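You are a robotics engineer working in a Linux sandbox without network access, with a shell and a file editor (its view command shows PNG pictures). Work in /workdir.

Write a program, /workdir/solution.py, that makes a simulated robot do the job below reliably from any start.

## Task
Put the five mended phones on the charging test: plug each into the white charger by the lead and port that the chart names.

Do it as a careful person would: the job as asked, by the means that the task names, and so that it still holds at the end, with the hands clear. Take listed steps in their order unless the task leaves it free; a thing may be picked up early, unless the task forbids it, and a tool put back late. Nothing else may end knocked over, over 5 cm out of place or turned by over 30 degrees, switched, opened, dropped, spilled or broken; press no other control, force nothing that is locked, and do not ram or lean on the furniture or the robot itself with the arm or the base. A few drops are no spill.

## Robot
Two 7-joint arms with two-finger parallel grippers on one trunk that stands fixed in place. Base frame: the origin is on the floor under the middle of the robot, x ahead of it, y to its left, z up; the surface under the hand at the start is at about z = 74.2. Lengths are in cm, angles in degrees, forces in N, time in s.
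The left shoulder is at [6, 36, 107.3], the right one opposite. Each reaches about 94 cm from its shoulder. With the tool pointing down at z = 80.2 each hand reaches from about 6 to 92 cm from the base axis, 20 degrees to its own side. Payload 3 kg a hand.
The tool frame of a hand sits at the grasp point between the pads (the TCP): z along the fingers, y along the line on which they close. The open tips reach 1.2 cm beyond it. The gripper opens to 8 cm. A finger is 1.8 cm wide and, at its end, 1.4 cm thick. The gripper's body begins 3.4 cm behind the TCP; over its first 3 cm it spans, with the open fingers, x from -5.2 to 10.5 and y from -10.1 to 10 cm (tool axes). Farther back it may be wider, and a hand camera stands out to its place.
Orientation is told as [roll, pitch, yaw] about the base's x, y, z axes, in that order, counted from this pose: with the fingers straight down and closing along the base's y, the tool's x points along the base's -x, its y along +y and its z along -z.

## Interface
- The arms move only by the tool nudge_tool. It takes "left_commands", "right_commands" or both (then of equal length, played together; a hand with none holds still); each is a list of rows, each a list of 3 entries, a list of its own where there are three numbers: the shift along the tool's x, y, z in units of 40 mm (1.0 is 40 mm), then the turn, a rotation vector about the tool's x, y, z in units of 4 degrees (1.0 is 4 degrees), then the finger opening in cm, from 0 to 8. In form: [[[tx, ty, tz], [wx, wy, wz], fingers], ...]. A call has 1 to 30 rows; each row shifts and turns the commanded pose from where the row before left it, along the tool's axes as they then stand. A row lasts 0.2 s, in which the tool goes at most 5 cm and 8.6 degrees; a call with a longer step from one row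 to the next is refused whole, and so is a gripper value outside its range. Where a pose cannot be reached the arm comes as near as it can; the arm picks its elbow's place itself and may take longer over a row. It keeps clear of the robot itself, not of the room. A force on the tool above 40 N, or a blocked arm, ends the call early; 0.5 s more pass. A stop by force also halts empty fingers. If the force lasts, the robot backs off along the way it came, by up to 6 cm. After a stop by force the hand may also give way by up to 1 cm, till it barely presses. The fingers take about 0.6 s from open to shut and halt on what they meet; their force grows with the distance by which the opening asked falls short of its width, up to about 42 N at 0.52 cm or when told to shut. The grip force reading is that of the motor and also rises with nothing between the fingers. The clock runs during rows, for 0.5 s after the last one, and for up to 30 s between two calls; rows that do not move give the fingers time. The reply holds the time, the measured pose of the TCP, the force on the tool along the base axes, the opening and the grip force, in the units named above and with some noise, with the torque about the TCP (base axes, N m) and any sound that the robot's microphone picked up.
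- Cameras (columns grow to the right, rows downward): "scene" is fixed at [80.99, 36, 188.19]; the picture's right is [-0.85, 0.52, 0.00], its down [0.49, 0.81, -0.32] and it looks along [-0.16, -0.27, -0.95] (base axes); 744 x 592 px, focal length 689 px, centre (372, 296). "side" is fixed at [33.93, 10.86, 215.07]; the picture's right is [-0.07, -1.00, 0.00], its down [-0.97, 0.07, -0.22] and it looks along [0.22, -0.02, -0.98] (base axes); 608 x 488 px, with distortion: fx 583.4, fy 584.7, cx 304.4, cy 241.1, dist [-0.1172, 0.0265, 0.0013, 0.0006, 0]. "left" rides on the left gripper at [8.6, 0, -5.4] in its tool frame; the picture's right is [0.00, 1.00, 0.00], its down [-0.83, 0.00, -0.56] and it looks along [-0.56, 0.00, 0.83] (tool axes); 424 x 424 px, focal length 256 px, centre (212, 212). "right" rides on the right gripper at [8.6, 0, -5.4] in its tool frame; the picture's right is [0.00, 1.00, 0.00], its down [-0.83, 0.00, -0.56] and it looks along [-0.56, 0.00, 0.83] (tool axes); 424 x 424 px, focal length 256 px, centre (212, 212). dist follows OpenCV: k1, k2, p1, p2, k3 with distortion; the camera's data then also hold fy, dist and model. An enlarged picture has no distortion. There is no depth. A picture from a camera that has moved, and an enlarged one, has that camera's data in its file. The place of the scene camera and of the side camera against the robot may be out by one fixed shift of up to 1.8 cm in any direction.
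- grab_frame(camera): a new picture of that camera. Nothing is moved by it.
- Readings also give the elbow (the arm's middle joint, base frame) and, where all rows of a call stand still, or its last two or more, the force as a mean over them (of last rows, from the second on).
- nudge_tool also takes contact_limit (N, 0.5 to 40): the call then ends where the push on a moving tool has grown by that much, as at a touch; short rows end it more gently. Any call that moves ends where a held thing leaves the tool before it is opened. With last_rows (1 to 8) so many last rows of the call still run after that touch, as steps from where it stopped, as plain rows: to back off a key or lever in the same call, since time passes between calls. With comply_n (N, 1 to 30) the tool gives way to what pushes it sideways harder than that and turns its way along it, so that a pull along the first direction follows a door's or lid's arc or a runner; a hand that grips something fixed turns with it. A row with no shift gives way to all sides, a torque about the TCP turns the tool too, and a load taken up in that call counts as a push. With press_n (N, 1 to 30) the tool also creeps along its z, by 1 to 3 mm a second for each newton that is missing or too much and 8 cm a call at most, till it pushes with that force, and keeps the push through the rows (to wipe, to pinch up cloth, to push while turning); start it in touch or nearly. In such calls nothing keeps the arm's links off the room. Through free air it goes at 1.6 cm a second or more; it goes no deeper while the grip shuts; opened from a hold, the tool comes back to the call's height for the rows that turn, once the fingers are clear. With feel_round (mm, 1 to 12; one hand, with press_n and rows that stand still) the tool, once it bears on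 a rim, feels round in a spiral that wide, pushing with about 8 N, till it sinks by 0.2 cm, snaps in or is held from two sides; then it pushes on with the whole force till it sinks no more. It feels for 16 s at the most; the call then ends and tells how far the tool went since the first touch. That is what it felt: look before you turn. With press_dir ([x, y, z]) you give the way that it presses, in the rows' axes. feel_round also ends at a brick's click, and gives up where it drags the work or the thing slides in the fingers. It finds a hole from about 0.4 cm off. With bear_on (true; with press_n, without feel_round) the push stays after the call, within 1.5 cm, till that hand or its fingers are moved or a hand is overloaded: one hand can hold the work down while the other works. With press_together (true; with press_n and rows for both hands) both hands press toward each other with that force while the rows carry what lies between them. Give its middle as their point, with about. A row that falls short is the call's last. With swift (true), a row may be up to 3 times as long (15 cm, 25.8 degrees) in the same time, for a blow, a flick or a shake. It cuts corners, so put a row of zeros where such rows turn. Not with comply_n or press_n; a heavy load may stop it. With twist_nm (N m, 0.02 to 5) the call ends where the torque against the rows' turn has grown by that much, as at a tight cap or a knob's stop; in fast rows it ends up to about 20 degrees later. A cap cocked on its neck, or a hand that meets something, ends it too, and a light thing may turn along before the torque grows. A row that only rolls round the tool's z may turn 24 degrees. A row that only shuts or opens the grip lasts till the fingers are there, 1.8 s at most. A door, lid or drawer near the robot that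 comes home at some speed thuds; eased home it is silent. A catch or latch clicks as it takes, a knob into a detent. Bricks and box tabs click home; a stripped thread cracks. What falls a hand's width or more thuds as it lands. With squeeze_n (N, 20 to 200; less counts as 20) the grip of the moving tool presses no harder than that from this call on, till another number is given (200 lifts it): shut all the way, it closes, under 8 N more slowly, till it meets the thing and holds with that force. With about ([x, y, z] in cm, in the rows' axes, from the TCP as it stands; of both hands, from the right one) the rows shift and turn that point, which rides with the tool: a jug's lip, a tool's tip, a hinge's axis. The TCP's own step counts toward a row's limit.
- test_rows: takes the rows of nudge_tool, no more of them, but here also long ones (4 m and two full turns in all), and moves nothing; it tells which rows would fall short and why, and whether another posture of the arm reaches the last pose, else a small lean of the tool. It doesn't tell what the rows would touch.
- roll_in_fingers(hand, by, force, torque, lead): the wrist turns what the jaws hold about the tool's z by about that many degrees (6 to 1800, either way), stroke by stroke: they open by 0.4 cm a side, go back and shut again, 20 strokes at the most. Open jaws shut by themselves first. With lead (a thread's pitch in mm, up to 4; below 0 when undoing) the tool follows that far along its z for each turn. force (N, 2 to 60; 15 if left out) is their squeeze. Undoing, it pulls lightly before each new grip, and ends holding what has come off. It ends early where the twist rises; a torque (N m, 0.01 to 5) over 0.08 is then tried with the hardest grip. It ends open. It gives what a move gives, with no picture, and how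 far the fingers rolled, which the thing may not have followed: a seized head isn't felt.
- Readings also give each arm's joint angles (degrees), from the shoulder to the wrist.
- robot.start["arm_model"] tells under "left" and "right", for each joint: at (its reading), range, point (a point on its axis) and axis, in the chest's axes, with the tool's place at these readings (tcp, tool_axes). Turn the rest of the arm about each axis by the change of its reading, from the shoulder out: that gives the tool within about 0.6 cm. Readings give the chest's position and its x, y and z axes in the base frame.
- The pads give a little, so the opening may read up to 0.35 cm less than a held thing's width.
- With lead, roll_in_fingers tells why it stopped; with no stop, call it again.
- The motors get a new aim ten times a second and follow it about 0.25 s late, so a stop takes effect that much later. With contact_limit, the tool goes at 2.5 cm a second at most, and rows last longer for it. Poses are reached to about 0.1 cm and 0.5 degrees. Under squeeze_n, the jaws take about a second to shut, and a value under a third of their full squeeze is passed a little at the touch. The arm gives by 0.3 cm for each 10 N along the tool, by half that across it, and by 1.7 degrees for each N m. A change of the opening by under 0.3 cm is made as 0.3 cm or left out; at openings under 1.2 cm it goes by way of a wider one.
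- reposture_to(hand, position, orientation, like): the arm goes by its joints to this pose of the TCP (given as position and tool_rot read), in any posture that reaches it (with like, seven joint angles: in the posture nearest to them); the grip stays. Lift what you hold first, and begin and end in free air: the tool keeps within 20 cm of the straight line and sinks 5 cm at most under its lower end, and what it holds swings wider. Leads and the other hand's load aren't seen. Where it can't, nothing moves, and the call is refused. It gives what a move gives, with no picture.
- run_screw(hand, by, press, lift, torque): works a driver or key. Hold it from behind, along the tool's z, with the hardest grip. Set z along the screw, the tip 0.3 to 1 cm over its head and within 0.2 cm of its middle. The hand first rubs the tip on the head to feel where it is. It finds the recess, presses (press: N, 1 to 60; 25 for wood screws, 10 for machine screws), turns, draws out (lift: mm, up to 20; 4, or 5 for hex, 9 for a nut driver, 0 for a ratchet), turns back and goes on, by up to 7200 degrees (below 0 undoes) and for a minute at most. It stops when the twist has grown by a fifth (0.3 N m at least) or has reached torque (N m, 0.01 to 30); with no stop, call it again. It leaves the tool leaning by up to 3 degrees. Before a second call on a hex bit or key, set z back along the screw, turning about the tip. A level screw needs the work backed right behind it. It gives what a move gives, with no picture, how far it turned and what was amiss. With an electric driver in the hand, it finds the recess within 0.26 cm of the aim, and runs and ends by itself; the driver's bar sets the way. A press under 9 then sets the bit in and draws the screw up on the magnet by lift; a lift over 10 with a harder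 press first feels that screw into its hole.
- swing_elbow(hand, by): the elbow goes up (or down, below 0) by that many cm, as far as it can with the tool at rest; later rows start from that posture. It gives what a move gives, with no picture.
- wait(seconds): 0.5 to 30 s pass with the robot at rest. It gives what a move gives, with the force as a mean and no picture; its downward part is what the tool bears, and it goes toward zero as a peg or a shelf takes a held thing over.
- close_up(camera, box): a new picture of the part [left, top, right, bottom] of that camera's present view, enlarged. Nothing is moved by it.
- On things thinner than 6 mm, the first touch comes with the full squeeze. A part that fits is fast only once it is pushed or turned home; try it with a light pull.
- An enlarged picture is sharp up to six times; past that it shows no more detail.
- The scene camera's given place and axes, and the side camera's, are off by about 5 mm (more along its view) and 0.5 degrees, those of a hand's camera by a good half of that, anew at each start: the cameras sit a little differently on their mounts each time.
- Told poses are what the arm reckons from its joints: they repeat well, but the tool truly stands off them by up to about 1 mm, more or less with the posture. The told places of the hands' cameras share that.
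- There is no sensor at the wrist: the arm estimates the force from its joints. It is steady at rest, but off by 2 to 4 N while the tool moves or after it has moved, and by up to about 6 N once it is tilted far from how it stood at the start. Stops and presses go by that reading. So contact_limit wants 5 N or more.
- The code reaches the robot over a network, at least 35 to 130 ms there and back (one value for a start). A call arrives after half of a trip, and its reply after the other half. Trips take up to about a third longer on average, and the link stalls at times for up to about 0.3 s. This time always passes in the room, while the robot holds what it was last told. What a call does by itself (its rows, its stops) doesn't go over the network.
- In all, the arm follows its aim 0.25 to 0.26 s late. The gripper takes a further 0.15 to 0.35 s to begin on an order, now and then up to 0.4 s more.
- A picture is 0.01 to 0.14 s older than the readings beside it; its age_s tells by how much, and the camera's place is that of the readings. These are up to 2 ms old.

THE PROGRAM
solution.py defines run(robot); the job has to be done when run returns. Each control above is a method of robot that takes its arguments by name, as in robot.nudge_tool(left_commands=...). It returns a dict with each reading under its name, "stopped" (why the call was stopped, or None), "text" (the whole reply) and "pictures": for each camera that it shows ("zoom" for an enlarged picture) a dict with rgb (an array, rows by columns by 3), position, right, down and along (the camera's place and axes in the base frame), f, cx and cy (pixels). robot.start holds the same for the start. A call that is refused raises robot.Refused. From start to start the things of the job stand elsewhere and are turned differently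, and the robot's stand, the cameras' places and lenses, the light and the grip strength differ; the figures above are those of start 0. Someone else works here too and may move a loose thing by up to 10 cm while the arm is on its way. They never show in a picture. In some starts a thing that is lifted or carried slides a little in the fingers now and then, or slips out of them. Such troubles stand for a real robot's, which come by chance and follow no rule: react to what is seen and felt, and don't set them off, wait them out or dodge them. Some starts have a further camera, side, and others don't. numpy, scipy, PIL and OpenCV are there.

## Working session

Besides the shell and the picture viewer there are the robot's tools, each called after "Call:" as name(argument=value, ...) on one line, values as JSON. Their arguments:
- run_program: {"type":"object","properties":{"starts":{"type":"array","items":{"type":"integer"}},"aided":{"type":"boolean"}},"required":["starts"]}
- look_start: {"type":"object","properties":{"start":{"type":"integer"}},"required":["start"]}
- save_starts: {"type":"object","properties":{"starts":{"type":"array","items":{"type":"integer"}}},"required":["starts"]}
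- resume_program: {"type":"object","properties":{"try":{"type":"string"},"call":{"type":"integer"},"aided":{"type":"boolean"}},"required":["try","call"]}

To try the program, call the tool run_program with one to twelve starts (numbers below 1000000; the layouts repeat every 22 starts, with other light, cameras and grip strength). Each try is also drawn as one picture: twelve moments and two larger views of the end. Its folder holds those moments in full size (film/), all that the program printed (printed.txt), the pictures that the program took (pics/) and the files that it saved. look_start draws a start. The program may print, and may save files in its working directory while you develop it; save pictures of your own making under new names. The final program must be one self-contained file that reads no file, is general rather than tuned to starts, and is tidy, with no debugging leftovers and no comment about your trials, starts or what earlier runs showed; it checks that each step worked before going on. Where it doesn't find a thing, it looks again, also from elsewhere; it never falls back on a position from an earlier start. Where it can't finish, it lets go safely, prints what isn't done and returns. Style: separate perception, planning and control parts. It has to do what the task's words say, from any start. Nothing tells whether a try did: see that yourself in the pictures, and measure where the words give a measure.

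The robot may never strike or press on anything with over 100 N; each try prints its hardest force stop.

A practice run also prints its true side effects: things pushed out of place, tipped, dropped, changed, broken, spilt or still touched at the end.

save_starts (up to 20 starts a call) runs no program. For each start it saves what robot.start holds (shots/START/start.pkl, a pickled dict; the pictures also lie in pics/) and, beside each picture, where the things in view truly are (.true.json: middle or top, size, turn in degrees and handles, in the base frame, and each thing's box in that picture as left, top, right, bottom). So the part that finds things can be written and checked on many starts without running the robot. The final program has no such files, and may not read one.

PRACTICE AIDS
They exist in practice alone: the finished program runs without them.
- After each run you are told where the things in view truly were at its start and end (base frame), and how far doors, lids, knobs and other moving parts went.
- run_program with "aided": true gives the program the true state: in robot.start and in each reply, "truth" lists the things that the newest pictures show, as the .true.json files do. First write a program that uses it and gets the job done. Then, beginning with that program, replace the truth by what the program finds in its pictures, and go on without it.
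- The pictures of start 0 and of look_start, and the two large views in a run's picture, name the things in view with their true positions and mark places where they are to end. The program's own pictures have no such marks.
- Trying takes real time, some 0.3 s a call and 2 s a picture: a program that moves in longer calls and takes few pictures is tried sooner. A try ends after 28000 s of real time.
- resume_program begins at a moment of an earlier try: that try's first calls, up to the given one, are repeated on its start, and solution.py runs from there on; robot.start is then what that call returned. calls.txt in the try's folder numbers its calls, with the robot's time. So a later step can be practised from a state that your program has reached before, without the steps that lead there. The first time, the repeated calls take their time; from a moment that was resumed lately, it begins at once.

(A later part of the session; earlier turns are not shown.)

```bash
cd /workdir && cat src/a_head.py && cat src/f_plan.py | head -420
```

```text
"""Plug the five mended phones into the test charger as the chart says.

The program reads the chart, puts the large plug of every lead into its port of the
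charger and then the other plug into its phone, and checks all ten at the end.  A plug
that the hand cannot get at is first laid somewhere better.

Lengths are in cm, angles in degrees, and places are in the base frame.
"""
import re
from dataclasses import dataclass, field, replace
from functools import cached_property
from itertools import combinations, product

import cv2
import numpy as np
from scipy import optimize
from scipy.spatial import cKDTree
from scipy.spatial.transform import Rotation

HANDS = ("left", "right")
LEADS = 5

# Sizes of the equipment.
MAT_Z = 74.2
MAT_THICKNESS = 0.2
CORD_THICKNESS = 0.35
CORD_LENGTH = 30.0
CORD_STEP = 0.5
STRAIN_RELIEF = 1.0
PHONE_TOP = MAT_Z + 6.3
CHARGER_TOP = MAT_Z + 4.1
PHONE_THICKNESS = 0.9

# Outlines, measured from the phones' front ends: far side, near side, half the length.
RACK = (-16.0, 0.2, 19.6)
CHARGER = (1.4, 5.7, 9.3)
CHARGER_FEET = (2.0, 5.0, 11.7)
MAT_EDGE = 22.0
LEFT_WALL = 55.0


@dataclass(frozen=True)
class PlugKind:
    """The moulded body of a plug, the metal that stands out of it, the push it takes (N), and its ports."""
    name: str
    length: float
    width: float
    height: float
    metal: float
    push: float
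    port_z: float
    ports: tuple

    @property
    def shapes(self):
        """How such a plug may lie: flat, and on its edge too if it is narrow."""
        on_edge = replace(self, width=self.height, height=self.width)
        return (self, on_edge) if self.width < 2 * self.height else (self,)


LARGE = PlugKind("large", 2.4, 1.6, 0.8, 0.9, 24.0, MAT_Z + 2.2, ((1.32, 0.56),))
SMALL = PlugKind("small", 2.1, 1.2, 0.7, 0.65, 21.0, MAT_Z + 5.85, ((0.82, 0.29), (0.95, 0.355)))
KINDS = (LARGE, SMALL)


def other_end(kind):
    return SMALL if kind is LARGE else LARGE


def from_large(kind, length):
    """A length of cord from the plug of that kind, counted from the large one."""
    return length if kind is LARGE else CORD_LENGTH - length


class Trouble(Exception):
    """A step did not work out."""


def heading_vector(heading):
    """The level unit vector, or vectors, with that heading."""
    angle = np.radians(heading)
    return np.stack([np.cos(angle), np.sin(angle)], axis=-1)


def heading_of(vector):
    return float(np.degrees(np.arctan2(vector[1], vector[0])))


def wrap(angle):
    return (angle + 180.0) % 360.0 - 180.0


def ramp(value, low, high):
    """Rises from 0 at low to 1 at high."""
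    return np.clip((value - low) / (high - low), 0, 1)


def lift(xy, z):
    """Points of the plane, put at a height."""
    xy = np.asarray(xy, float)[..., :2]
    return np.concatenate([xy, np.broadcast_to(z, xy.shape[:-1])[..., None]], axis=-1)


def placed(local, xy, heading):
    """Level (ahead, left) offsets, set down at places with headings: places by offsets by 2."""
    ahead, left = (heading_vector(heading + turn)[..., None, :] for turn in (0, 90))
    return np.asarray(xy)[..., None, :2] + local[:, :1] * ahead + local[:, 1:2] * left


def tool_axes(pitch, yaw, roll=0.0):
    """The tool's x, y and z, as columns; the roll is about the level line that the yaw points along."""
    turn = Rotation.from_euler("yxz", [pitch, roll, yaw], degrees=True)
    return turn.as_matrix() @ np.diag([-1.0, 1.0, -1.0])


def grid(*ranges):
    """All combinations of the given values, one to a row."""
    return np.stack(np.meshgrid(*ranges, indexing="ij"), axis=-1).reshape(-1, len(ranges))


def span(half, step):
    count = int(round(half / step))
    return np.arange(-count, count + 1) * step


def distances(points, others):
    """How far each point is from the nearest of the others; endless if there are none."""
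    return cKDTree(others).query(points)[0]


def climb(score, start, stages):
    """Search ever finer grids round the best point; a stage lists (half, step) per axis."""
    best, value = np.asarray(start, float), -np.inf
    for stage in stages:
        trials = best + grid(*(span(half, step) for half, step in stage))
        values = score(trials)
        best, value = trials[np.argmax(values)], float(np.max(values))
    return best, value


# ========================================================================== planning

GRASP_PITCH = -15.0
MOST_ROLL = 22.0
CORD_OPENING = 1.4
FINGER_THICKNESS = 1.45
STAGE = 5.0
STANDOFF = 2.6
SLIDE_HEIGHT = 2.5
TRAVEL_Z = PHONE_TOP + 5.0
CLEAR_Z = PHONE_TOP + 14.0
HANGING_Z = MAT_Z + CORD_LENGTH + 4.5


@dataclass(frozen=True)
class Pose:
    """A pose of the TCP; a negative pitch tilts the fingers the way that the yaw points."""
    position: np.ndarray
    pitch: float
    yaw: float
    roll: float = 0.0

    @property
    def axes(self):
        return tool_axes(self.pitch, self.yaw, self.roll)

    @property
    def along(self):
        pitch = np.radians(self.pitch)
        return lift(-np.sin(pitch) * heading_vector(self.yaw), -np.cos(pitch))

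    def shifted(self, shift):
        return replace(self, position=self.position + shift)

    def moved(self, ahead=0.0, left=0.0, up=0.0):
        """Shifted level along and across its own yaw, and upward."""
        return self.shifted(lift(ahead * heading_vector(self.yaw) + left * heading_vector(self.yaw + 90), up))

    def toward(self, heading, distance):
        return self.shifted(lift(distance * heading_vector(heading), 0))

    def at(self, z):
        return replace(self, position=lift(self.position, z))


REST = {"left": Pose(np.array([32.0, 37.0, 138.0]), 0.0, 0.0),
        "right": Pose(np.array([32.0, -45.0, 138.0]), 0.0, 0.0)}
READY = {"left": Pose(np.array([35.0, 30.0, 102.0]), 0.0, 0.0),
         "right": Pose(np.array([35.0, -36.0, 102.0]), 0.0, 0.0)}


def touch_height(pitch):
    """How far above a surface the TCP is when the finger tips touch it."""
    return 1.2 * np.cos(np.radians(pitch)) + 0.9 * abs(np.sin(np.radians(pitch)))


def hold_of(kind):
    """Where the middle of a plug's body lies from the TCP, ahead and up, when held to plug in."""
    return 1.62 - kind.length / 2, kind.height / 2 - touch_height(GRASP_PITCH) - 0.06


def usual_middle(kind):
    """The same place in the tool's frame."""
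    ahead, up = hold_of(kind)
    return np.array([ahead, 0, up]) @ tool_axes(GRASP_PITCH, 0.0)


def plug_grasp(kind, middle, heading):
    """The pose that holds a level plug, whose body has that middle, for plugging in."""
    ahead, up = hold_of(kind)
    return Pose(np.asarray(middle), GRASP_PITCH, heading).moved(-ahead, up=-up)


def seated_grasp(kind, port, heading):
    return plug_grasp(kind, port, heading).moved(-kind.length / 2)


@dataclass(frozen=True)
class Hold:
    """How a plug sits in the fingers: its middle in the tool's frame, and the pitch and roll that level it."""
    kind: PlugKind
    middle: np.ndarray
    pitch: float
    roll: float

    @property
    def is_askew(self):
        """Whether the hand cannot turn far enough at a port to make up for it."""
        return not -18 < self.pitch - GRASP_PITCH < 28 or abs(self.roll) > MOST_ROLL + 2

    def tip(self, pose):
        """Where the end of its metal is with the hand at a pose."""
        ahead = tool_axes(self.pitch, 0.0, self.roll)[0]
        return pose.position + pose.axes @ (self.middle + (self.kind.length / 2 + self.kind.metal) * ahead)

    def pointing(self, tip, heading):
        """The pose that points it along a heading, as level as the hand may, with the end of its metal at tip."""
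        pose = Pose(tip, self.pitch, heading, np.clip(self.roll, -MOST_ROLL, MOST_ROLL))
        return pose.shifted(tip - self.tip(pose))


@dataclass(frozen=True)
class Grip:
    """How the hand stands to what it takes: its pitch, its turn, and how far back the TCP is."""
    pitch: float
    turn: float
    back: float

    def pose(self, xy, heading):
        return Pose(lift(xy, MAT_Z + touch_height(self.pitch)), self.pitch, heading + self.turn).moved(-self.back)


CARRYING_GRIPS = [Grip(pitch, turn, -1.2 * np.sin(np.radians(pitch)))
                  for turn in (0.0, 180.0) for pitch in (GRASP_PITCH, 0.0)]


def plugging_grip(kind):
    return Grip(GRASP_PITCH, 0.0, hold_of(kind)[0])


class Linkage:
    """The joints of one arm. Postures are rows of seven angles, and many are worked at once."""

    def __init__(self, model, chest):
        self.zero, self.stops, self.lines = (np.array(model[name], float) for name in ("at", "range", "axis"))
        self.points, self.tcp = (np.add(model[name], chest) for name in ("point", "tcp"))
        self.tool = np.transpose(model["tool_axes"])

    def place(self, postures):
        """The points and the axes of the joints, the TCP, and the tool's axes."""
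        turn, shift = np.tile(np.eye(3), (len(postures), 1, 1)), 0
        points, lines = [], []
        for point, line, angles in zip(self.points, self.lines, (postures - self.zero).T):
            points.append(turn @ point + shift)
            lines.append(turn @ line)
            turn = turn @ Rotation.from_rotvec(np.outer(angles, line), degrees=True).as_matrix()
            shift = points[-1] - turn @ point
        return np.stack(points, axis=1), np.stack(lines, axis=1), turn @ self.tcp + shift, turn @ self.tool

    def follow(self, postures, path):
        """The postures at each pose of a path; like the robot, it moves the joints as little as it can."""
        trail = [postures]
        for pose in path:
            points, lines, tcp, tool = self.place(trail[-1])
            rates = np.concatenate([np.cross(lines, tcp[:, None] - points) / 100, lines], axis=2)
            turn = Rotation.from_matrix(pose.axes @ tool.transpose(0, 2, 1)).as_rotvec()
            miss = np.hstack([(pose.position - tcp) / 100, turn])[..., None]
            steps = rates @ np.linalg.solve(rates.transpose(0, 2, 1) @ rates + 1e-4 * np.eye(6), miss)
            trail.append(trail[-1] + np.clip(np.degrees(steps[..., 0]), -20, 20))
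        return np.array(trail)

    def elbows(self, trail):
        return self.place(trail.reshape(-1, 7))[0][:, 3].reshape(*trail.shape[:-1], 3)

    def slack(self, trail):
        """How many degrees the joint that is nearest to a stop has left."""
        return np.minimum(trail - self.stops[:, 0], self.stops[:, 1] - trail).min(axis=-1)


class Reach:
    """What each arm can get to, with its wrist's turn between the stops and its elbow off the wall."""

    UPPER_ARM, FOREARM, WRIST_OFFSET, HAND, ELBOW_RADIUS = 32.65, 39.25, 8.8, 20.7, 12.5

    def __init__(self, start):
        self.arms = {hand: Linkage(start["arm_model"][hand], start["chest position"]) for hand in HANDS}
        self.shoulders = {hand: arm.points[0] for hand, arm in self.arms.items()}
        self.senses = {hand: np.sign(arm.lines[[0, 2, 6], 2]) for hand, arm in self.arms.items()}
        self.stops = {hand: self.senses[hand][2] * arm.stops[6] for hand, arm in self.arms.items()}
        self.wall = self.shoulders["left"][1] + 18

    def wrist(self, hand, pose):
        return pose.position - self.HAND * pose.along - self.shoulders[hand]

    def elbow_room(self, hand, pose):
        """How far the elbow, which leans back when the hand is high and near, keeps from the left wall."""
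        ahead, left, up = np.moveaxis(self.wrist(hand, pose), -1, 0)
        level = np.hypot(ahead, left)
        stretch = np.hypot(level - self.WRIST_OFFSET, up)
        cosine = (stretch ** 2 + self.UPPER_ARM ** 2 - self.FOREARM ** 2) / (2 * self.UPPER_ARM * stretch)
        lean = self.UPPER_ARM * np.cos(np.arcsin(up / stretch) + np.arccos(np.clip(cosine, -1, 1)))
        return self.wall - self.ELBOW_RADIUS - self.shoulders[hand][1] - lean * np.clip(2 * left / level, -1, 1)

    def twist(self, hand, pose):
        """How far the wrist is turned from the middle of its range, and the yaw of that middle."""
        wrist = self.wrist(hand, pose)
        middle = np.degrees(np.arctan2(wrist[..., 1], wrist[..., 0])) + self.stops[hand].mean()
        return wrap(pose.yaw - middle), middle

    def yaw(self, hand, pose):
        """The pose's yaw, counted so that the wrist passes no stop between any two of them."""
        return sum(self.twist(hand, pose))

    def margin(self, hand, pose):
        """Room to spare in cm, with 4 degrees at the wrist counted as one; below 0 out of reach."""
        wrist, along = self.wrist(hand, pose), pose.along
        depth = np.sum(wrist * along, axis=-1)
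        across = np.linalg.norm(wrist - depth[..., None] * along, axis=-1)
        turn = np.ptp(self.stops[hand]) / 2 - np.abs(self.twist(hand, pose)[0])
        resting = REST[HANDS[1 - HANDS.index(hand)]].position
        apart = np.linalg.norm(self.shoulders[hand] + wrist - resting, axis=-1)
        slack = self.UPPER_ARM + self.FOREARM - np.hypot(depth, across - self.WRIST_OFFSET)
        return np.minimum.reduce([slack, turn / 4, apart - 30, self.elbow_room(hand, pose) + 2])

    def path(self, hand, poses, stride):
        """The way from the first pose through the others, a stride at a time."""
        corners = np.array([[*pose.position, pose.pitch, self.yaw(hand, pose), pose.roll] for pose in poses])
        path = []
        for start, end in zip(corners, corners[1:]):
            count = max(np.linalg.norm((end - start)[:3]) / stride, np.linalg.norm((end - start)[3:]) / 7.5, 1)
            path += [Pose(point[:3], *point[3:]) for point in np.linspace(start, end, int(np.ceil(count)) + 1)[1:]]
        return path

    def trail(self, hand, postures, poses):
        return self.arms[hand].follow(np.atleast_2d(postures), self.path(hand, poses, 3.0))

    def wall_room(self, hand, trail):
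        """How far the elbow keeps from the wall all along each trail of postures."""
        return self.wall - self.ELBOW_RADIUS - self.arms[hand].elbows(trail)[..., 1].max(axis=0)

    def strain(self, hand, trail):
        """How near each trail of postures comes to the wall and to the joints' stops; 0 if it keeps well off."""
        slack = self.arms[hand].slack(trail).min(axis=0)
        return 2 * np.maximum(4 - self.wall_room(hand, trail), 0) + np.maximum(12 - slack, 0) / 3

    def best_posture(self, hand, now, poses):
        """The posture to take up at the first pose, coming from the present one, to go on through the others."""
        arm, bearing = self.arms[hand], heading_of(self.wrist(hand, poses[0]))
        turns = [(bearing - swivel, swivel, self.yaw(hand, poses[0]) - bearing) for swivel in span(100, 10)]
        seeds = np.tile([0, 10, 0, 100, 0, 70, 0.0], (len(turns), 1))
        seeds[:, [0, 2, 6]] = self.senses[hand] * turns
        postures = arm.follow(seeds, poses[:1] * 20)[-1]
        trail = self.trail(hand, postures, poses)
        cost = self.strain(hand, trail) + 0.7 * self.strain(hand, np.linspace(now, postures, 12)[1:])
        cost += 0.01 * np.linalg.norm(postures - now, axis=1) + 0.02 * np.abs(trail[..., 2]).mean(axis=0)
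        cost += 9 * np.linalg.norm(arm.place(postures)[2] - poses[0].position, axis=1)
        return postures[np.argmin(cost - 0.25 * arm.elbows(trail)[..., 2].mean(axis=0))]

    def best_hand(self, pose, liked=None):
        return max(HANDS, key=lambda hand: min(self.margin(hand, pose), 6) + (hand == liked))


def box_points(xs, ys, zs):
    return grid(*(np.linspace(a, b, int(abs(b - a) / 1.5) + 2) for a, b in (xs, ys, zs)))


HAND_POINTS = np.vstack([
    box_points((-0.9, 0.9), (-2.7, 2.7), (1.2, 0)),
    box_points((-1.3, 1.3), (-3.9, 3.9), (-1.5, -3.4)),
    box_points((-1.9, 1.9), (-10.2, 10.2), (-3.4, -4.5)),
    box_points((-3.2, 3.2), (-10.2, 10.2), (-5.5, -7)),
    box_points((-5.2, -2.5), (-1.7, 1.7), (-3.8, -6.5)),
    box_points((6.8, 11.8), (-2.2, 2.2), (-3.8, -6.5)),
    grid(np.array([-9, 9]), np.array([-9, 9]), np.array([-21])),
])


def obstacles(station, leads):
    """The boxes that the hand must not meet, with the rack's feet, the chart, the wall and the next bench."""
    boxes = fixed_boxes(station, leads)
    boxes += [(*RACK[:2], -RACK[2] - 2, RACK[2] + 2, MAT_Z + 0.8), (-99, RACK[0] + 3, -99, 99, 150),
              (-99, 99, LEFT_WALL - 3, 99, 150), (-99, 23, -99, -38, MAT_Z + 3.5)]
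    for out, aside in station.local([phone.front for phone in station.phones]):
        boxes.append((0, out, aside - 3.2, aside + 3.2, PHONE_TOP))
    return boxes


def loop_boxes(station, leads):
    """The boxes in which the cords of these leads hang once both of their ends are plugged in."""
    boxes = []
    for lead in leads:
        right, left = sorted(station.local(lead.port(kind, station))[1] for kind in KINDS)
        spread = max(1, 4 - (left - right) / 2)
        boxes += [(0, near, right - spread, left + spread, MAT_Z + height)
                  for near, height in ((9, 6.3), (13, 4.8), (21, 2.8))]
    return boxes


def hand_fits(station, boxes, pose):
    points = pose.position + HAND_POINTS @ pose.axes.T
    tops = np.reshape(boxes, (-1, 5))[:, -1]
    return np.all((station.gaps(boxes, points) > 0.6) | (points[:, 2:] > tops + 0.35))


def widest_opening(station, leads, pose):
    """How far fingers that are down at the table can open without meeting what is fixed on it."""
    room = station.gaps(fixed_boxes(station, leads), pose.position).min()
    return float(np.clip(2 * (room - FINGER_THICKNESS - 0.7), 3.4, 7.5))


def grounded(station, pose, opening):
    """A pose made for the mat, lowered to the table if the open fingers are beyond the mat's edge."""
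    half = opening / 2 + FINGER_THICKNESS
    tips = placed(grid(span(1.2, 1.2), span(half, half)), pose.position, np.float64(pose.yaw))
    return pose.moved(up=-MAT_THICKNESS * (station.local(tips)[:, 0].min() > MAT_EDGE))


def finger_room(scene, lead, length, xy, heading, width, opening):
    """How far the cords and plugs round a grasp, that far along a lead, keep from the patch that the fingers sweep."""
    axes = np.column_stack([heading_vector(heading), heading_vector(heading + 90)])
    own, others = (np.abs((points - xy) @ axes) for points in (scene.clutter[lead], scene.others(lead)))
    grasped = width / 2 + np.where(np.abs(scene.lengths[lead] - length) > 5, 0.2, 0.65)
    points = np.vstack([own[own[:, 1] > grasped], others])
    return np.max(points - (1.0, opening / 2 + FINGER_THICKNESS), axis=1).min(initial=9)


def crowding(room):
    """What it costs to grasp with so little room round the fingers."""
    return 40 * ramp(room, 0.1, -0.6) + 2 * ramp(room, 1.0, 0.1)


@dataclass
class Step:
    """Take a lead at xy and plug it in, or lay it down at goal.

    by_cord is how far behind the plug it is taken; way has the poses that lay the rest of it,
    and low tells that it is only slid along.
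    """
    cost: float
    lead: Lead
    kind: PlugKind
    hand: str
    grip: Grip
    xy: np.ndarray
    heading: float
    by_cord: float = 0.0
    goal: Pose = None
    way: tuple = ()
    low: bool = False

    @property
    def grasp(self):
        return self.grip.pose(self.xy, self.heading)

    @property
    def can_hang(self):
        return self.by_cord <= 4.5

    def dearer(self, extra, **changes):
        return replace(self, cost=self.cost + extra, **changes)

    def route(self, start, station):
        """The poses from the table to above the goal, or toward the port.

        A lead that is to be laid out is lifted till it hangs free. A plug that hangs from its
        cord is taken beyond the goal, so that it lands first and is drawn straight.
        """
        if self.low:
            return [start.moved(up=SLIDE_HEIGHT), self.goal.moved(up=SLIDE_HEIGHT)]
        height = 6.5 + min(self.by_cord, 3) if self.goal else 9.0
        from_under_rack = np.clip(8 - station.local(start.position)[0], 0, 4)
        poses = [start.toward(station.heading, -from_under_rack).moved(up=height), *self.way]
        if self.goal:
            beyond = self.goal.toward(self.goal.yaw - self.grip.turn, min(self.by_cord, 8))
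            poses.append(beyond.moved(up=2 + 1.5 * self.by_cord if self.way else height))
        elif self.kind is SMALL:
            aside = np.mean([station.local(place)[1] for place in (self.lead.port(SMALL, station), self.xy)])
            poses.append(Pose(lift(station.place(15, 0.7 * aside), MAT_Z + 16), GRASP_PITCH, station.heading))
        return poses

    def course(self, station):
        """All that the hand goes through, from the grasp to above where it lets go."""
        end = self.goal or seated_grasp(self.kind, self.lead.port(self.kind, station), station.heading)
        return [self.grasp, *self.route(self.grasp, station), end, end.at(CLEAR_Z)]


def cheapest(steps):
    return min(filter(None, steps), key=lambda step: step.cost, default=None)


class Planner:
    """Chooses the next step, and steers round what has gone wrong before.

    Leads that lie on top, or before the charger, come first. A finished lead hangs in a loop
    that a hand could catch in, so all small plugs are laid clear of the loops before the first.
    """

    EASY = 8.0
    HOPELESS = 99.0

    def __init__(self, reach):
        self.reach = reach
        self.tried, self.failed, self.upended = [], [], []
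        self.scene = self.station = self.busy_hand = None
        self.leads, self.boxes, self.loops, self.curls = [], [], [], {}

    def choose(self, scene, station, leads, kind, busy_hand):
        """The best step for the loose plugs of one kind, or None."""
        self.scene, self.station, self.leads, self.busy_hand = scene, station, leads, busy_hand
        self.boxes = obstacles(station, leads)
        self.loops = loop_boxes(station, [lead for lead in leads if SMALL in lead.plugged])
        loose = [lead for lead in leads if kind not in lead.plugged]
        self.curls = {lead: self.curl(lead, kind) for lead in loose}
        direct = {lead: self.plug_ins(lead, kind) for lead in loose}
        astray = [lead for lead in loose if not any(self.is_in_place(step) for step in direct[lead])]
        steps = []
        for lead in loose:
            rank, burden = self.rank(lead, kind), scene.burden(lead, kind)
            if lead in astray or cheapest(direct[lead]).cost > self.EASY:
                steps += [step.dearer(rank + 5 * burden) for step in self.shifts(lead, kind)]
            too_soon = any(other is not lead for other in astray)
            extra = rank + 5 * burden if kind is LARGE else 18 * burden + 35 * too_soon
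            steps += [step.dearer(extra) for step in direct[lead]]
        return cheapest(map(self.with_lane, steps))

    def curl(self, lead, kind):
        """The way that a cord bends by itself, 1 for left and -1 for right.

        Laid against that way, it twists and tips its small plug up. So a free lead that does
        not show its bend plainly gets 0: it is laid straight, and finds its own side.
        """
        bend = self.scene.bend(lead, kind)
        if lead.plugged:
            return np.sign(bend + 40 * lead.curl(self.station)) or 1
        return np.sign(bend) * (abs(bend) > 80)

    def note(self, step, badly_placed):
        """Remember a step that was tried, and whether the place of its grasp proved poor."""
        self.tried.append((step.lead, step.kind, step.goal is None))
        if badly_placed:
```

```bash
cd /workdir && sed -n '278,661p' src/f_plan.py
```

```text
def hand_fits(station, boxes, pose):
    points = pose.position + HAND_POINTS @ pose.axes.T
    tops = np.reshape(boxes, (-1, 5))[:, -1]
    return np.all((station.gaps(boxes, points) > 0.6) | (points[:, 2:] > tops + 0.35))


def widest_opening(station, leads, pose):
    """How far fingers that are down at the table can open without meeting what is fixed on it."""
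    room = station.gaps(fixed_boxes(station, leads), pose.position).min()
    return float(np.clip(2 * (room - FINGER_THICKNESS - 0.7), 3.4, 7.5))


def grounded(station, pose, opening):
    """A pose made for the mat, lowered to the table if the open fingers are beyond the mat's edge."""
    half = opening / 2 + FINGER_THICKNESS
    tips = placed(grid(span(1.2, 1.2), span(half, half)), pose.position, np.float64(pose.yaw))
    return pose.moved(up=-MAT_THICKNESS * (station.local(tips)[:, 0].min() > MAT_EDGE))


def finger_room(scene, lead, length, xy, heading, width, opening):
    """How far the cords and plugs round a grasp, that far along a lead, keep from the patch that the fingers sweep."""
    axes = np.column_stack([heading_vector(heading), heading_vector(heading + 90)])
    own, others = (np.abs((points - xy) @ axes) for points in (scene.clutter[lead], scene.others(lead)))
    grasped = width / 2 + np.where(np.abs(scene.lengths[lead] - length) > 5, 0.2, 0.65)
    points = np.vstack([own[own[:, 1] > grasped], others])
    return np.max(points - (1.0, opening / 2 + FINGER_THICKNESS), axis=1).min(initial=9)


def crowding(room):
    """What it costs to grasp with so little room round the fingers."""
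    return 40 * ramp(room, 0.1, -0.6) + 2 * ramp(room, 1.0, 0.1)


@dataclass
class Step:
    """Take a lead at xy and plug it in, or lay it down at goal.

    by_cord is how far behind the plug it is taken; way has the poses that lay the rest of it,
    and low tells that it is only slid along.
    """
    cost: float
    lead: Lead
    kind: PlugKind
    hand: str
    grip: Grip
    xy: np.ndarray
    heading: float
    by_cord: float = 0.0
    goal: Pose = None
    way: tuple = ()
    low: bool = False

    @property
    def grasp(self):
        return self.grip.pose(self.xy, self.heading)

    @property
    def can_hang(self):
        return self.by_cord <= 4.5

    def dearer(self, extra, **changes):
        return replace(self, cost=self.cost + extra, **changes)

    def route(self, start, station):
        """The poses from the table to above the goal, or toward the port.

        A lead that is to be laid out is lifted till it hangs free. A plug that hangs from its
        cord is taken beyond the goal, so that it lands first and is drawn straight.
        """
        if self.low:
            return [start.moved(up=SLIDE_HEIGHT), self.goal.moved(up=SLIDE_HEIGHT)]
        height = 6.5 + min(self.by_cord, 3) if self.goal else 9.0
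        from_under_rack = np.clip(8 - station.local(start.position)[0], 0, 4)
        poses = [start.toward(station.heading, -from_under_rack).moved(up=height), *self.way]
        if self.goal:
            beyond = self.goal.toward(self.goal.yaw - self.grip.turn, min(self.by_cord, 8))
            poses.append(beyond.moved(up=2 + 1.5 * self.by_cord if self.way else height))
        elif self.kind is SMALL:
            aside = np.mean([station.local(place)[1] for place in (self.lead.port(SMALL, station), self.xy)])
            poses.append(Pose(lift(station.place(15, 0.7 * aside), MAT_Z + 16), GRASP_PITCH, station.heading))
        return poses

    def course(self, station):
        """All that the hand goes through, from the grasp to above where it lets go."""
        end = self.goal or seated_grasp(self.kind, self.lead.port(self.kind, station), station.heading)
        return [self.grasp, *self.route(self.grasp, station), end, end.at(CLEAR_Z)]


def cheapest(steps):
    return min(filter(None, steps), key=lambda step: step.cost, default=None)


class Planner:
    """Chooses the next step, and steers round what has gone wrong before.

    Leads that lie on top, or before the charger, come first. A finished lead hangs in a loop
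    that a hand could catch in, so all small plugs are laid clear of the loops before the first.
    """

    EASY = 8.0
    HOPELESS = 99.0

    def __init__(self, reach):
        self.reach = reach
        self.tried, self.failed, self.upended = [], [], []
        self.scene = self.station = self.busy_hand = None
        self.leads, self.boxes, self.loops, self.curls = [], [], [], {}

    def choose(self, scene, station, leads, kind, busy_hand):
        """The best step for the loose plugs of one kind, or None."""
        self.scene, self.station, self.leads, self.busy_hand = scene, station, leads, busy_hand
        self.boxes = obstacles(station, leads)
        self.loops = loop_boxes(station, [lead for lead in leads if SMALL in lead.plugged])
        loose = [lead for lead in leads if kind not in lead.plugged]
        self.curls = {lead: self.curl(lead, kind) for lead in loose}
        direct = {lead: self.plug_ins(lead, kind) for lead in loose}
        astray = [lead for lead in loose if not any(self.is_in_place(step) for step in direct[lead])]
        steps = []
        for lead in loose:
            rank, burden = self.rank(lead, kind), scene.burden(lead, kind)
            if lead in astray or cheapest(direct[lead]).cost > self.EASY:
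                steps += [step.dearer(rank + 5 * burden) for step in self.shifts(lead, kind)]
            too_soon = any(other is not lead for other in astray)
            extra = rank + 5 * burden if kind is LARGE else 18 * burden + 35 * too_soon
            steps += [step.dearer(extra) for step in direct[lead]]
        return cheapest(map(self.with_lane, steps))

    def curl(self, lead, kind):
        """The way that a cord bends by itself, 1 for left and -1 for right.

        Laid against that way, it twists and tips its small plug up. So a free lead that does
        not show its bend plainly gets 0: it is laid straight, and finds its own side.
        """
        bend = self.scene.bend(lead, kind)
        if lead.plugged:
            return np.sign(bend + 40 * lead.curl(self.station)) or 1
        return np.sign(bend) * (abs(bend) > 80)

    def note(self, step, badly_placed):
        """Remember a step that was tried, and whether the place of its grasp proved poor."""
        self.tried.append((step.lead, step.kind, step.goal is None))
        if badly_placed:
            self.failed.append(step.xy)
        elif step.goal and self.is_kinked(step.lead, step.kind):
            self.upended.append((step.lead, step.goal.position[:2]))

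    def unkinking(self, step):
        """The step that lays a plug, found on its edge, far off, where its cord takes another shape; or None."""
        self.upended.append((step.lead, step.xy))
        return self.with_goal(replace(step, way=()), *self.spots(step.lead, step.kind))

    def is_kinked(self, lead, kind):
        """Whether a plug that was felt to be on its edge looks so still; its cord is then taken at the kink."""
        plug = self.scene.plugs.get((lead, kind))
        return (plug is None or plug.on_edge) and any(owner is lead for owner, _ in self.upended)

    def is_in_place(self, step):
        return step.kind is LARGE or self.beyond_loops(step.xy) > 0

    def beyond_loops(self, xy):
        """How far a place lies outside the ground that finished leads hang over."""
        out, aside = np.moveaxis(self.station.local(xy), -1, 0)
        return np.hypot(out - 5, 0.85 * aside) - 17.5

    def rank(self, lead, kind):
        """What it costs to leave the leads before the charger lying, and to take this one."""
        away = distances(self.station.place(15.0, 0.0), self.scene.cords[lead, kind][:, :2])
        return 18 * ramp(away, 3, 16) if kind is LARGE else 0

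    def priced(self, step):
        """The step with what earlier tries, the loops and a change of hands add to its cost."""
        tries = self.tried.count((step.lead, step.kind, step.goal is None))
        failures = sum(np.linalg.norm(xy - step.xy) < (3.0 if step.by_cord else 1.5) for xy in self.failed)
        in_loop = not hand_fits(self.station, self.loops, step.grasp)
        swap = step.hand != self.busy_hand
        return step.dearer(3 * tries + 18 * failures + in_loop * (10 if step.goal else 3) + 0.4 * swap)

    def seated(self, lead, kind):
        return seated_grasp(kind, lead.port(kind, self.station), self.station.heading)

    def kinks(self, lead, hand, start, end, turn=0.0):
        """Whether the wrist must turn a small plug the wrong way round, which leaves a kink in its cord."""
        most = self.station.heading + turn - 90 * self.curls[lead]
        natural = wrap(end.yaw - most) - wrap(start.yaw - most)
        return np.abs(self.reach.yaw(hand, end) - self.reach.yaw(hand, start) - natural) > 180

    def plugging_hands(self, lead, kind):
        margins = {hand: self.reach.margin(hand, self.seated(lead, kind)) for hand in HANDS}
        return [hand for hand in HANDS if margins[hand] >= min(2.5, max(margins.values()))]

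    def allowed(self, hand, pose):
        """Whether the hand can get to a pose and rise from it, and has room there."""
        return (min(self.reach.margin(hand, pose), self.reach.margin(hand, pose.moved(up=8))) > 1
                and hand_fits(self.station, self.boxes, pose))

    def plug_grasps(self, lead, kind, hands, grips):
        """The ways to take a plug itself."""
        plug = self.scene.plugs.get((lead, kind))
        if plug is None:
            return []
        room = finger_room(self.scene, lead, from_large(kind, 0), plug.xy, plug.heading, kind.width, kind.width + 0.8)
        cost = crowding(room) + 10 * ramp(plug.score, 0.7, 0.5) + 30 * self.is_kinked(lead, kind)
        steps = [Step(cost, lead, kind, hand, grip, plug.xy, plug.heading) for hand, grip in product(hands, grips)]
        return [step for step in steps if self.allowed(step.hand, step.grasp)]

    def cord_grasps(self, lead, kind):
        """The ways to take a lead by its cord; the nearer to the plug, the better."""
        cord, steps = self.scene.cords[lead, kind], []
        best = self.scene.kink(lead, kind) if self.is_kinked(lead, kind) else 0
        for index in range(2, len(cord) - 2, 2):
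            piece, xy, length = cord[index - 2:index + 3], cord[index, :2], cord[index, 4]
            if 1.9 < length < 22 and piece[:, 3].min() > 0.25:
                heading = heading_of(heading_vector(piece[:, 2]).sum(axis=0))
                along = from_large(kind, length)
                room = finger_room(self.scene, lead, along, xy, heading, CORD_THICKNESS, CORD_OPENING)
                at_mat_edge = -1.5 < self.station.local(xy)[0] - MAT_EDGE < 2.3
                cost = 2 + 0.7 * abs(length - best) + crowding(room) + 10 * at_mat_edge
                steps += [Step(cost, lead, kind, hand, grip, xy, heading, length)
                          for hand, grip in product(HANDS, CARRYING_GRIPS)]
        return [step for step in steps if self.allowed(step.hand, step.grasp)]

    def plug_ins(self, lead, kind):
        """The steps that take a plug straight to its port."""
        steps = self.plug_grasps(lead, kind, self.plugging_hands(lead, kind), [plugging_grip(kind)])
        seated = self.seated(lead, kind)
        return [self.priced(step).dearer(4 * (kind is SMALL and self.kinks(lead, step.hand, step.grasp, seated)))
                for step in steps]

    def shifts(self, lead, kind):
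        """The steps that lay a plug somewhere better."""
        spots, cost = self.spots(lead, kind)
        steps = self.plug_grasps(lead, kind, HANDS, CARRYING_GRIPS) + self.cord_grasps(lead, kind)
        shifts = [self.with_goal(step, spots, cost) for step in steps]
        if not lead.plugged and (lead, kind) in self.scene.plugs and (lead, kind, False) not in self.tried:
            slides, cost = self.slides(lead)
            shifts += [self.with_slide(step, slides, cost) for step in steps if step.by_cord < 8]
        return [self.priced(step) for step in shifts if step]

    def spot_cost(self, lead, kind, xy, heading):
        """How poor each place and heading would be for taking that plug up again."""
        body = placed(grid(span(2, 1), np.zeros(1)), xy, heading)
        twin = self.scene.plugs.get((lead, SMALL)) if kind is LARGE else None
        around = [self.scene.others(lead), *(twin.ahead(distance) for distance in span(3, 1) if twin)]
        room = distances(body, np.vstack(around)).min(axis=1)
        grasp, seated = plugging_grip(kind).pose(xy, heading), self.seated(lead, kind)
        awkward = np.min([6 * ramp(self.reach.margin(hand, grasp), 8, 2)
                          + 4 * (kind is SMALL) * self.kinks(lead, hand, grasp, seated)
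                          for hand in self.plugging_hands(lead, kind)], axis=0)
        out, aside = self.station.local(xy).T
        cost = 14 * ramp(room, 3.4, 0.8) + 4 * ramp(room, 7, 3.4) + awkward
        if kind is SMALL:
            phone = self.station.local(lead.port(SMALL, self.station))[1]
            cost += 12 * ramp(self.beyond_loops(xy), 5, 1) + 0.15 * np.abs(aside - 1.4 * phone)
        return cost + self.HOPELESS * ((out > 38) | (out < 11) | (np.abs(aside) > 31))

    def covering(self, lead, *corners):
        """How much it would hinder if this lead's cord lay along each line through the corners."""
        line = np.concatenate([np.linspace(a, b, 12, axis=1) for a, b in zip(corners, corners[1:])], axis=1)
        plugs = [plug.xy for (owner, _), plug in self.scene.plugs.items() if owner is not lead]
        waiting = [self.scene.clutter[other] for other in self.leads if other is not lead and not other.plugged]
        passing, crossing = (distances(line, np.vstack([np.empty((0, 2)), *points])).min(axis=1)
                             for points in (plugs, waiting))
        return 9 * ramp(passing, 5, 2) + 3 * ramp(crossing, 2.5, 1)

    def lanes(self, lead, tail, inward, legs):
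        """The ways that a cord could lie with its own bend, from where it leaves its large plug.

        Gives the heading toward that plug and the place of the bend, the heading toward the bend
        and the place of the small plug, and how much each way hinders.
        """
        swing, bend, leg = grid(span(70, 7), np.arange(20.0, 131, 10), legs).T
        first = inward + swing
        second = first + self.curls[lead] * bend
        apex = tail - leg[:, None] * heading_vector(first)
        spot = apex - (leg[:, None] + 2) * heading_vector(second)
        cost = self.covering(lead, np.broadcast_to(tail, apex.shape), apex, spot)
        cost += np.abs(swing) / 25 + np.abs(bend - 85) / 25 + (max(legs) - leg) / 2
        return first, apex, second, spot, cost + self.HOPELESS * (self.station.local(spot)[:, 0] > 42)

    def spots(self, lead, kind):
        """Rows of (x, y, heading) where a plug could be laid, and how poor each is."""
        station, scene = self.station, self.scene
        if kind is LARGE:
            out, aside, turn = grid(np.arange(14.0, 38, 1.5), span(30, 1.5), span(80, 40)).T
            xy, heading = station.place(out, aside), station.heading + turn
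            cost = 0.3 * np.abs(out - 15) + 0.05 * np.abs(aside) + np.abs(turn) / 30
        else:
            legs = CORD_LENGTH / 2 - np.array([1, 3, 6])
            _, _, heading, xy, cost = self.lanes(lead, lead.anchor(LARGE, station)[:2], station.heading, legs)
            heading = heading + 180
        cost += self.spot_cost(lead, kind, xy, heading)
        if (lead, kind) in scene.plugs:
            cost += 6 * ramp(np.linalg.norm(xy - scene.plugs[lead, kind].xy, axis=1), 4, 2)
        for owner, place in self.upended:
            cost += 20 * (owner is lead) * ramp(np.linalg.norm(xy - place, axis=1), 16, 4)
        return np.column_stack([xy, heading]), cost

    def slides(self, lead):
        """Rows of (x, y, turn) that a free lead's large plug could be slid by, and how poor each is.

        It keeps away from the far half of its own cord, so that the lead opens out and stays flat.
        """
        plug, cord = self.scene.plugs[lead, LARGE], self.scene.cords[lead, LARGE]
        slides = grid(span(16.5, 1.5), span(16.5, 1.5), span(60, 30))
        length = np.linalg.norm(slides[:, :2], axis=1)
        places = plug.xy + np.linspace(0.3, 1, 6)[:, None, None] * slides[:, :2]
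        swept = placed(grid(np.arange(-6.0, 2.1), np.zeros(1)), places, plug.heading + slides[:, 2])
        own, others = (distances(swept, points).min(axis=2)
                       for points in (cord[cord[:, 4] > 19, :2], self.scene.others(lead)))
        cost = self.spot_cost(lead, LARGE, places[-1], plug.heading + slides[:, 2])
        cost += 0.2 * np.abs(length - 8) + np.abs(slides[:, 2]) / 30 + 5 * ramp(others.min(axis=0), 1.5, 0.5)
        return slides, cost + self.HOPELESS * ((own.min(axis=0) < 2.5) | (own[-1] < 6) | (length > 17) | (length < 4))

    def with_slide(self, step, slides, cost):
        """The step that slides a plug to where it can be taken for plugging in; or None."""
        lead, plug = step.lead, self.scene.plugs[step.lead, LARGE]
        xy, heading = plug.xy + slides[:, :2], plug.heading + slides[:, 2]
        cost = cost + self.HOPELESS * (self.station.local(xy)[:, 0] < 13 + 0.5 * step.by_cord)
        for index in np.argsort(cost)[:min(np.sum(cost < self.HOPELESS), 40)]:
            place = placed((step.xy - plug.xy)[None], xy[index], slides[index, 2])[0]
            goal = step.grip.pose(place, step.heading + slides[index, 2])
            grasp = plugging_grip(LARGE).pose(xy[index], heading[index])
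            if (all(self.allowed(step.hand, pose) for pose in self.reach.path(step.hand, [step.grasp, goal], 5.0))
                    and any(self.allowed(hand, grasp) for hand in self.plugging_hands(lead, LARGE))):
                return step.dearer(self.EASY + cost[index] + step.grip.turn / 360, goal=goal, low=True)
        return None

    def with_goal(self, step, spots, cost):
        """The step that lays what is grasped down so that the plug comes to the best spot.

        A free lead that cannot be lifted till it hangs is dragged far, which draws its ends apart.
        """
        kind, heading = step.kind, spots[:, 2]
        behind = step.by_cord + STRAIN_RELIEF + kind.length / 2 if step.by_cord else 0
        xy = spots[:, :2] - behind * heading_vector(heading)
        goals = step.grip.pose(xy, heading)
        turn = np.abs(self.reach.yaw(step.hand, goals) - self.reach.yaw(step.hand, step.grasp))
        cost = cost + 0.006 * turn + 6 * (turn > 200) + step.grip.turn / 360
        cost += self.HOPELESS * ((self.reach.margin(step.hand, goals) < 3) | (self.station.local(xy)[:, 0] > 40))
        if kind is SMALL:
            cost += self.HOPELESS * self.kinks(step.lead, step.hand, step.grasp, goals, step.grip.turn)
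        if other_end(kind) in step.lead.plugged:
            bend = xy - (3 if step.by_cord else 5) * heading_vector(heading)
            stretch = np.linalg.norm(bend - step.lead.anchor(other_end(kind), self.station)[:2], axis=1)
            cost += self.HOPELESS * (stretch + step.by_cord > CORD_LENGTH - 5.5)
        elif not step.can_hang:
            cost += 12 * ramp(np.linalg.norm(xy - step.xy, axis=1), CORD_LENGTH, CORD_LENGTH - 8)
        for index in np.argsort(cost)[:min(np.sum(cost < self.HOPELESS), 40)]:
            goal = step.grip.pose(xy[index], heading[index])
            if hand_fits(self.station, self.boxes + self.loops, goal):
                return step.dearer(self.EASY + cost[index], goal=goal)
        return None

    def with_lane(self, step):
        """The step with a way down that lays the hanging lead out, its small plug in the open.

        A cord spins in the fingers, and rolls its plug over unless it leaves them the way that it bends.
        """
        lead, turn = step.lead, step.grip.turn
        if lead.plugged or step.low:
            return step
        dragged = step.dearer(15)
        if not step.can_hang:
            return dragged
        end = step.goal or self.seated(lead, LARGE).moved(-STAGE)
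        tail = end.toward(end.yaw - turn, -2.6 + STAGE * (step.goal is None)).position[:2]
        inward, apex, landing, spot, cost = self.lanes(lead, tail, end.yaw - turn, [CORD_LENGTH / 2])
        cost += self.spot_cost(lead, SMALL, spot, landing + 180) * (0.3 if step.goal else 1)
        cost += 16 * bool(step.by_cord) * ramp(self.curls[lead] * wrap(inward + turn - end.yaw), 14, 0)
        top = Pose(lift(spot + 3.5 * heading_vector(landing), HANGING_Z + 1.5), end.pitch, landing + turn)
        middle = Pose(lift(apex, (HANGING_Z + end.position[2]) / 2), end.pitch, (landing + inward) / 2 + turn)
        for pose in (top.moved(up=4), top, middle):
            unwound = np.abs(self.reach.yaw(step.hand, pose) - self.reach.yaw(step.hand, end)) > 180
            cost += self.HOPELESS * (unwound | (self.reach.margin(step.hand, pose) < 1.5))
        best = np.argmin(cost)
        if cost[best] >= self.HOPELESS:
            return dragged
        top, middle = (Pose(pose.position[best], pose.pitch, pose.yaw[best]) for pose in (top, middle))
        lifted = step.route(step.grasp, self.station)[0]
        rises = [lifted.at(top.position[2] + 4 - short) for short in (0, 7, 14, 21)]
        rise = next((pose for pose in rises if self.reach.margin(step.hand, pose) > 1.5), lifted)
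        extra = 0.5 * min(cost[best], 28) + 0.2 * (top.position[2] + 4 - rise.position[2])
        return step.dearer(extra, way=(rise, top.moved(up=4), top, middle))
```

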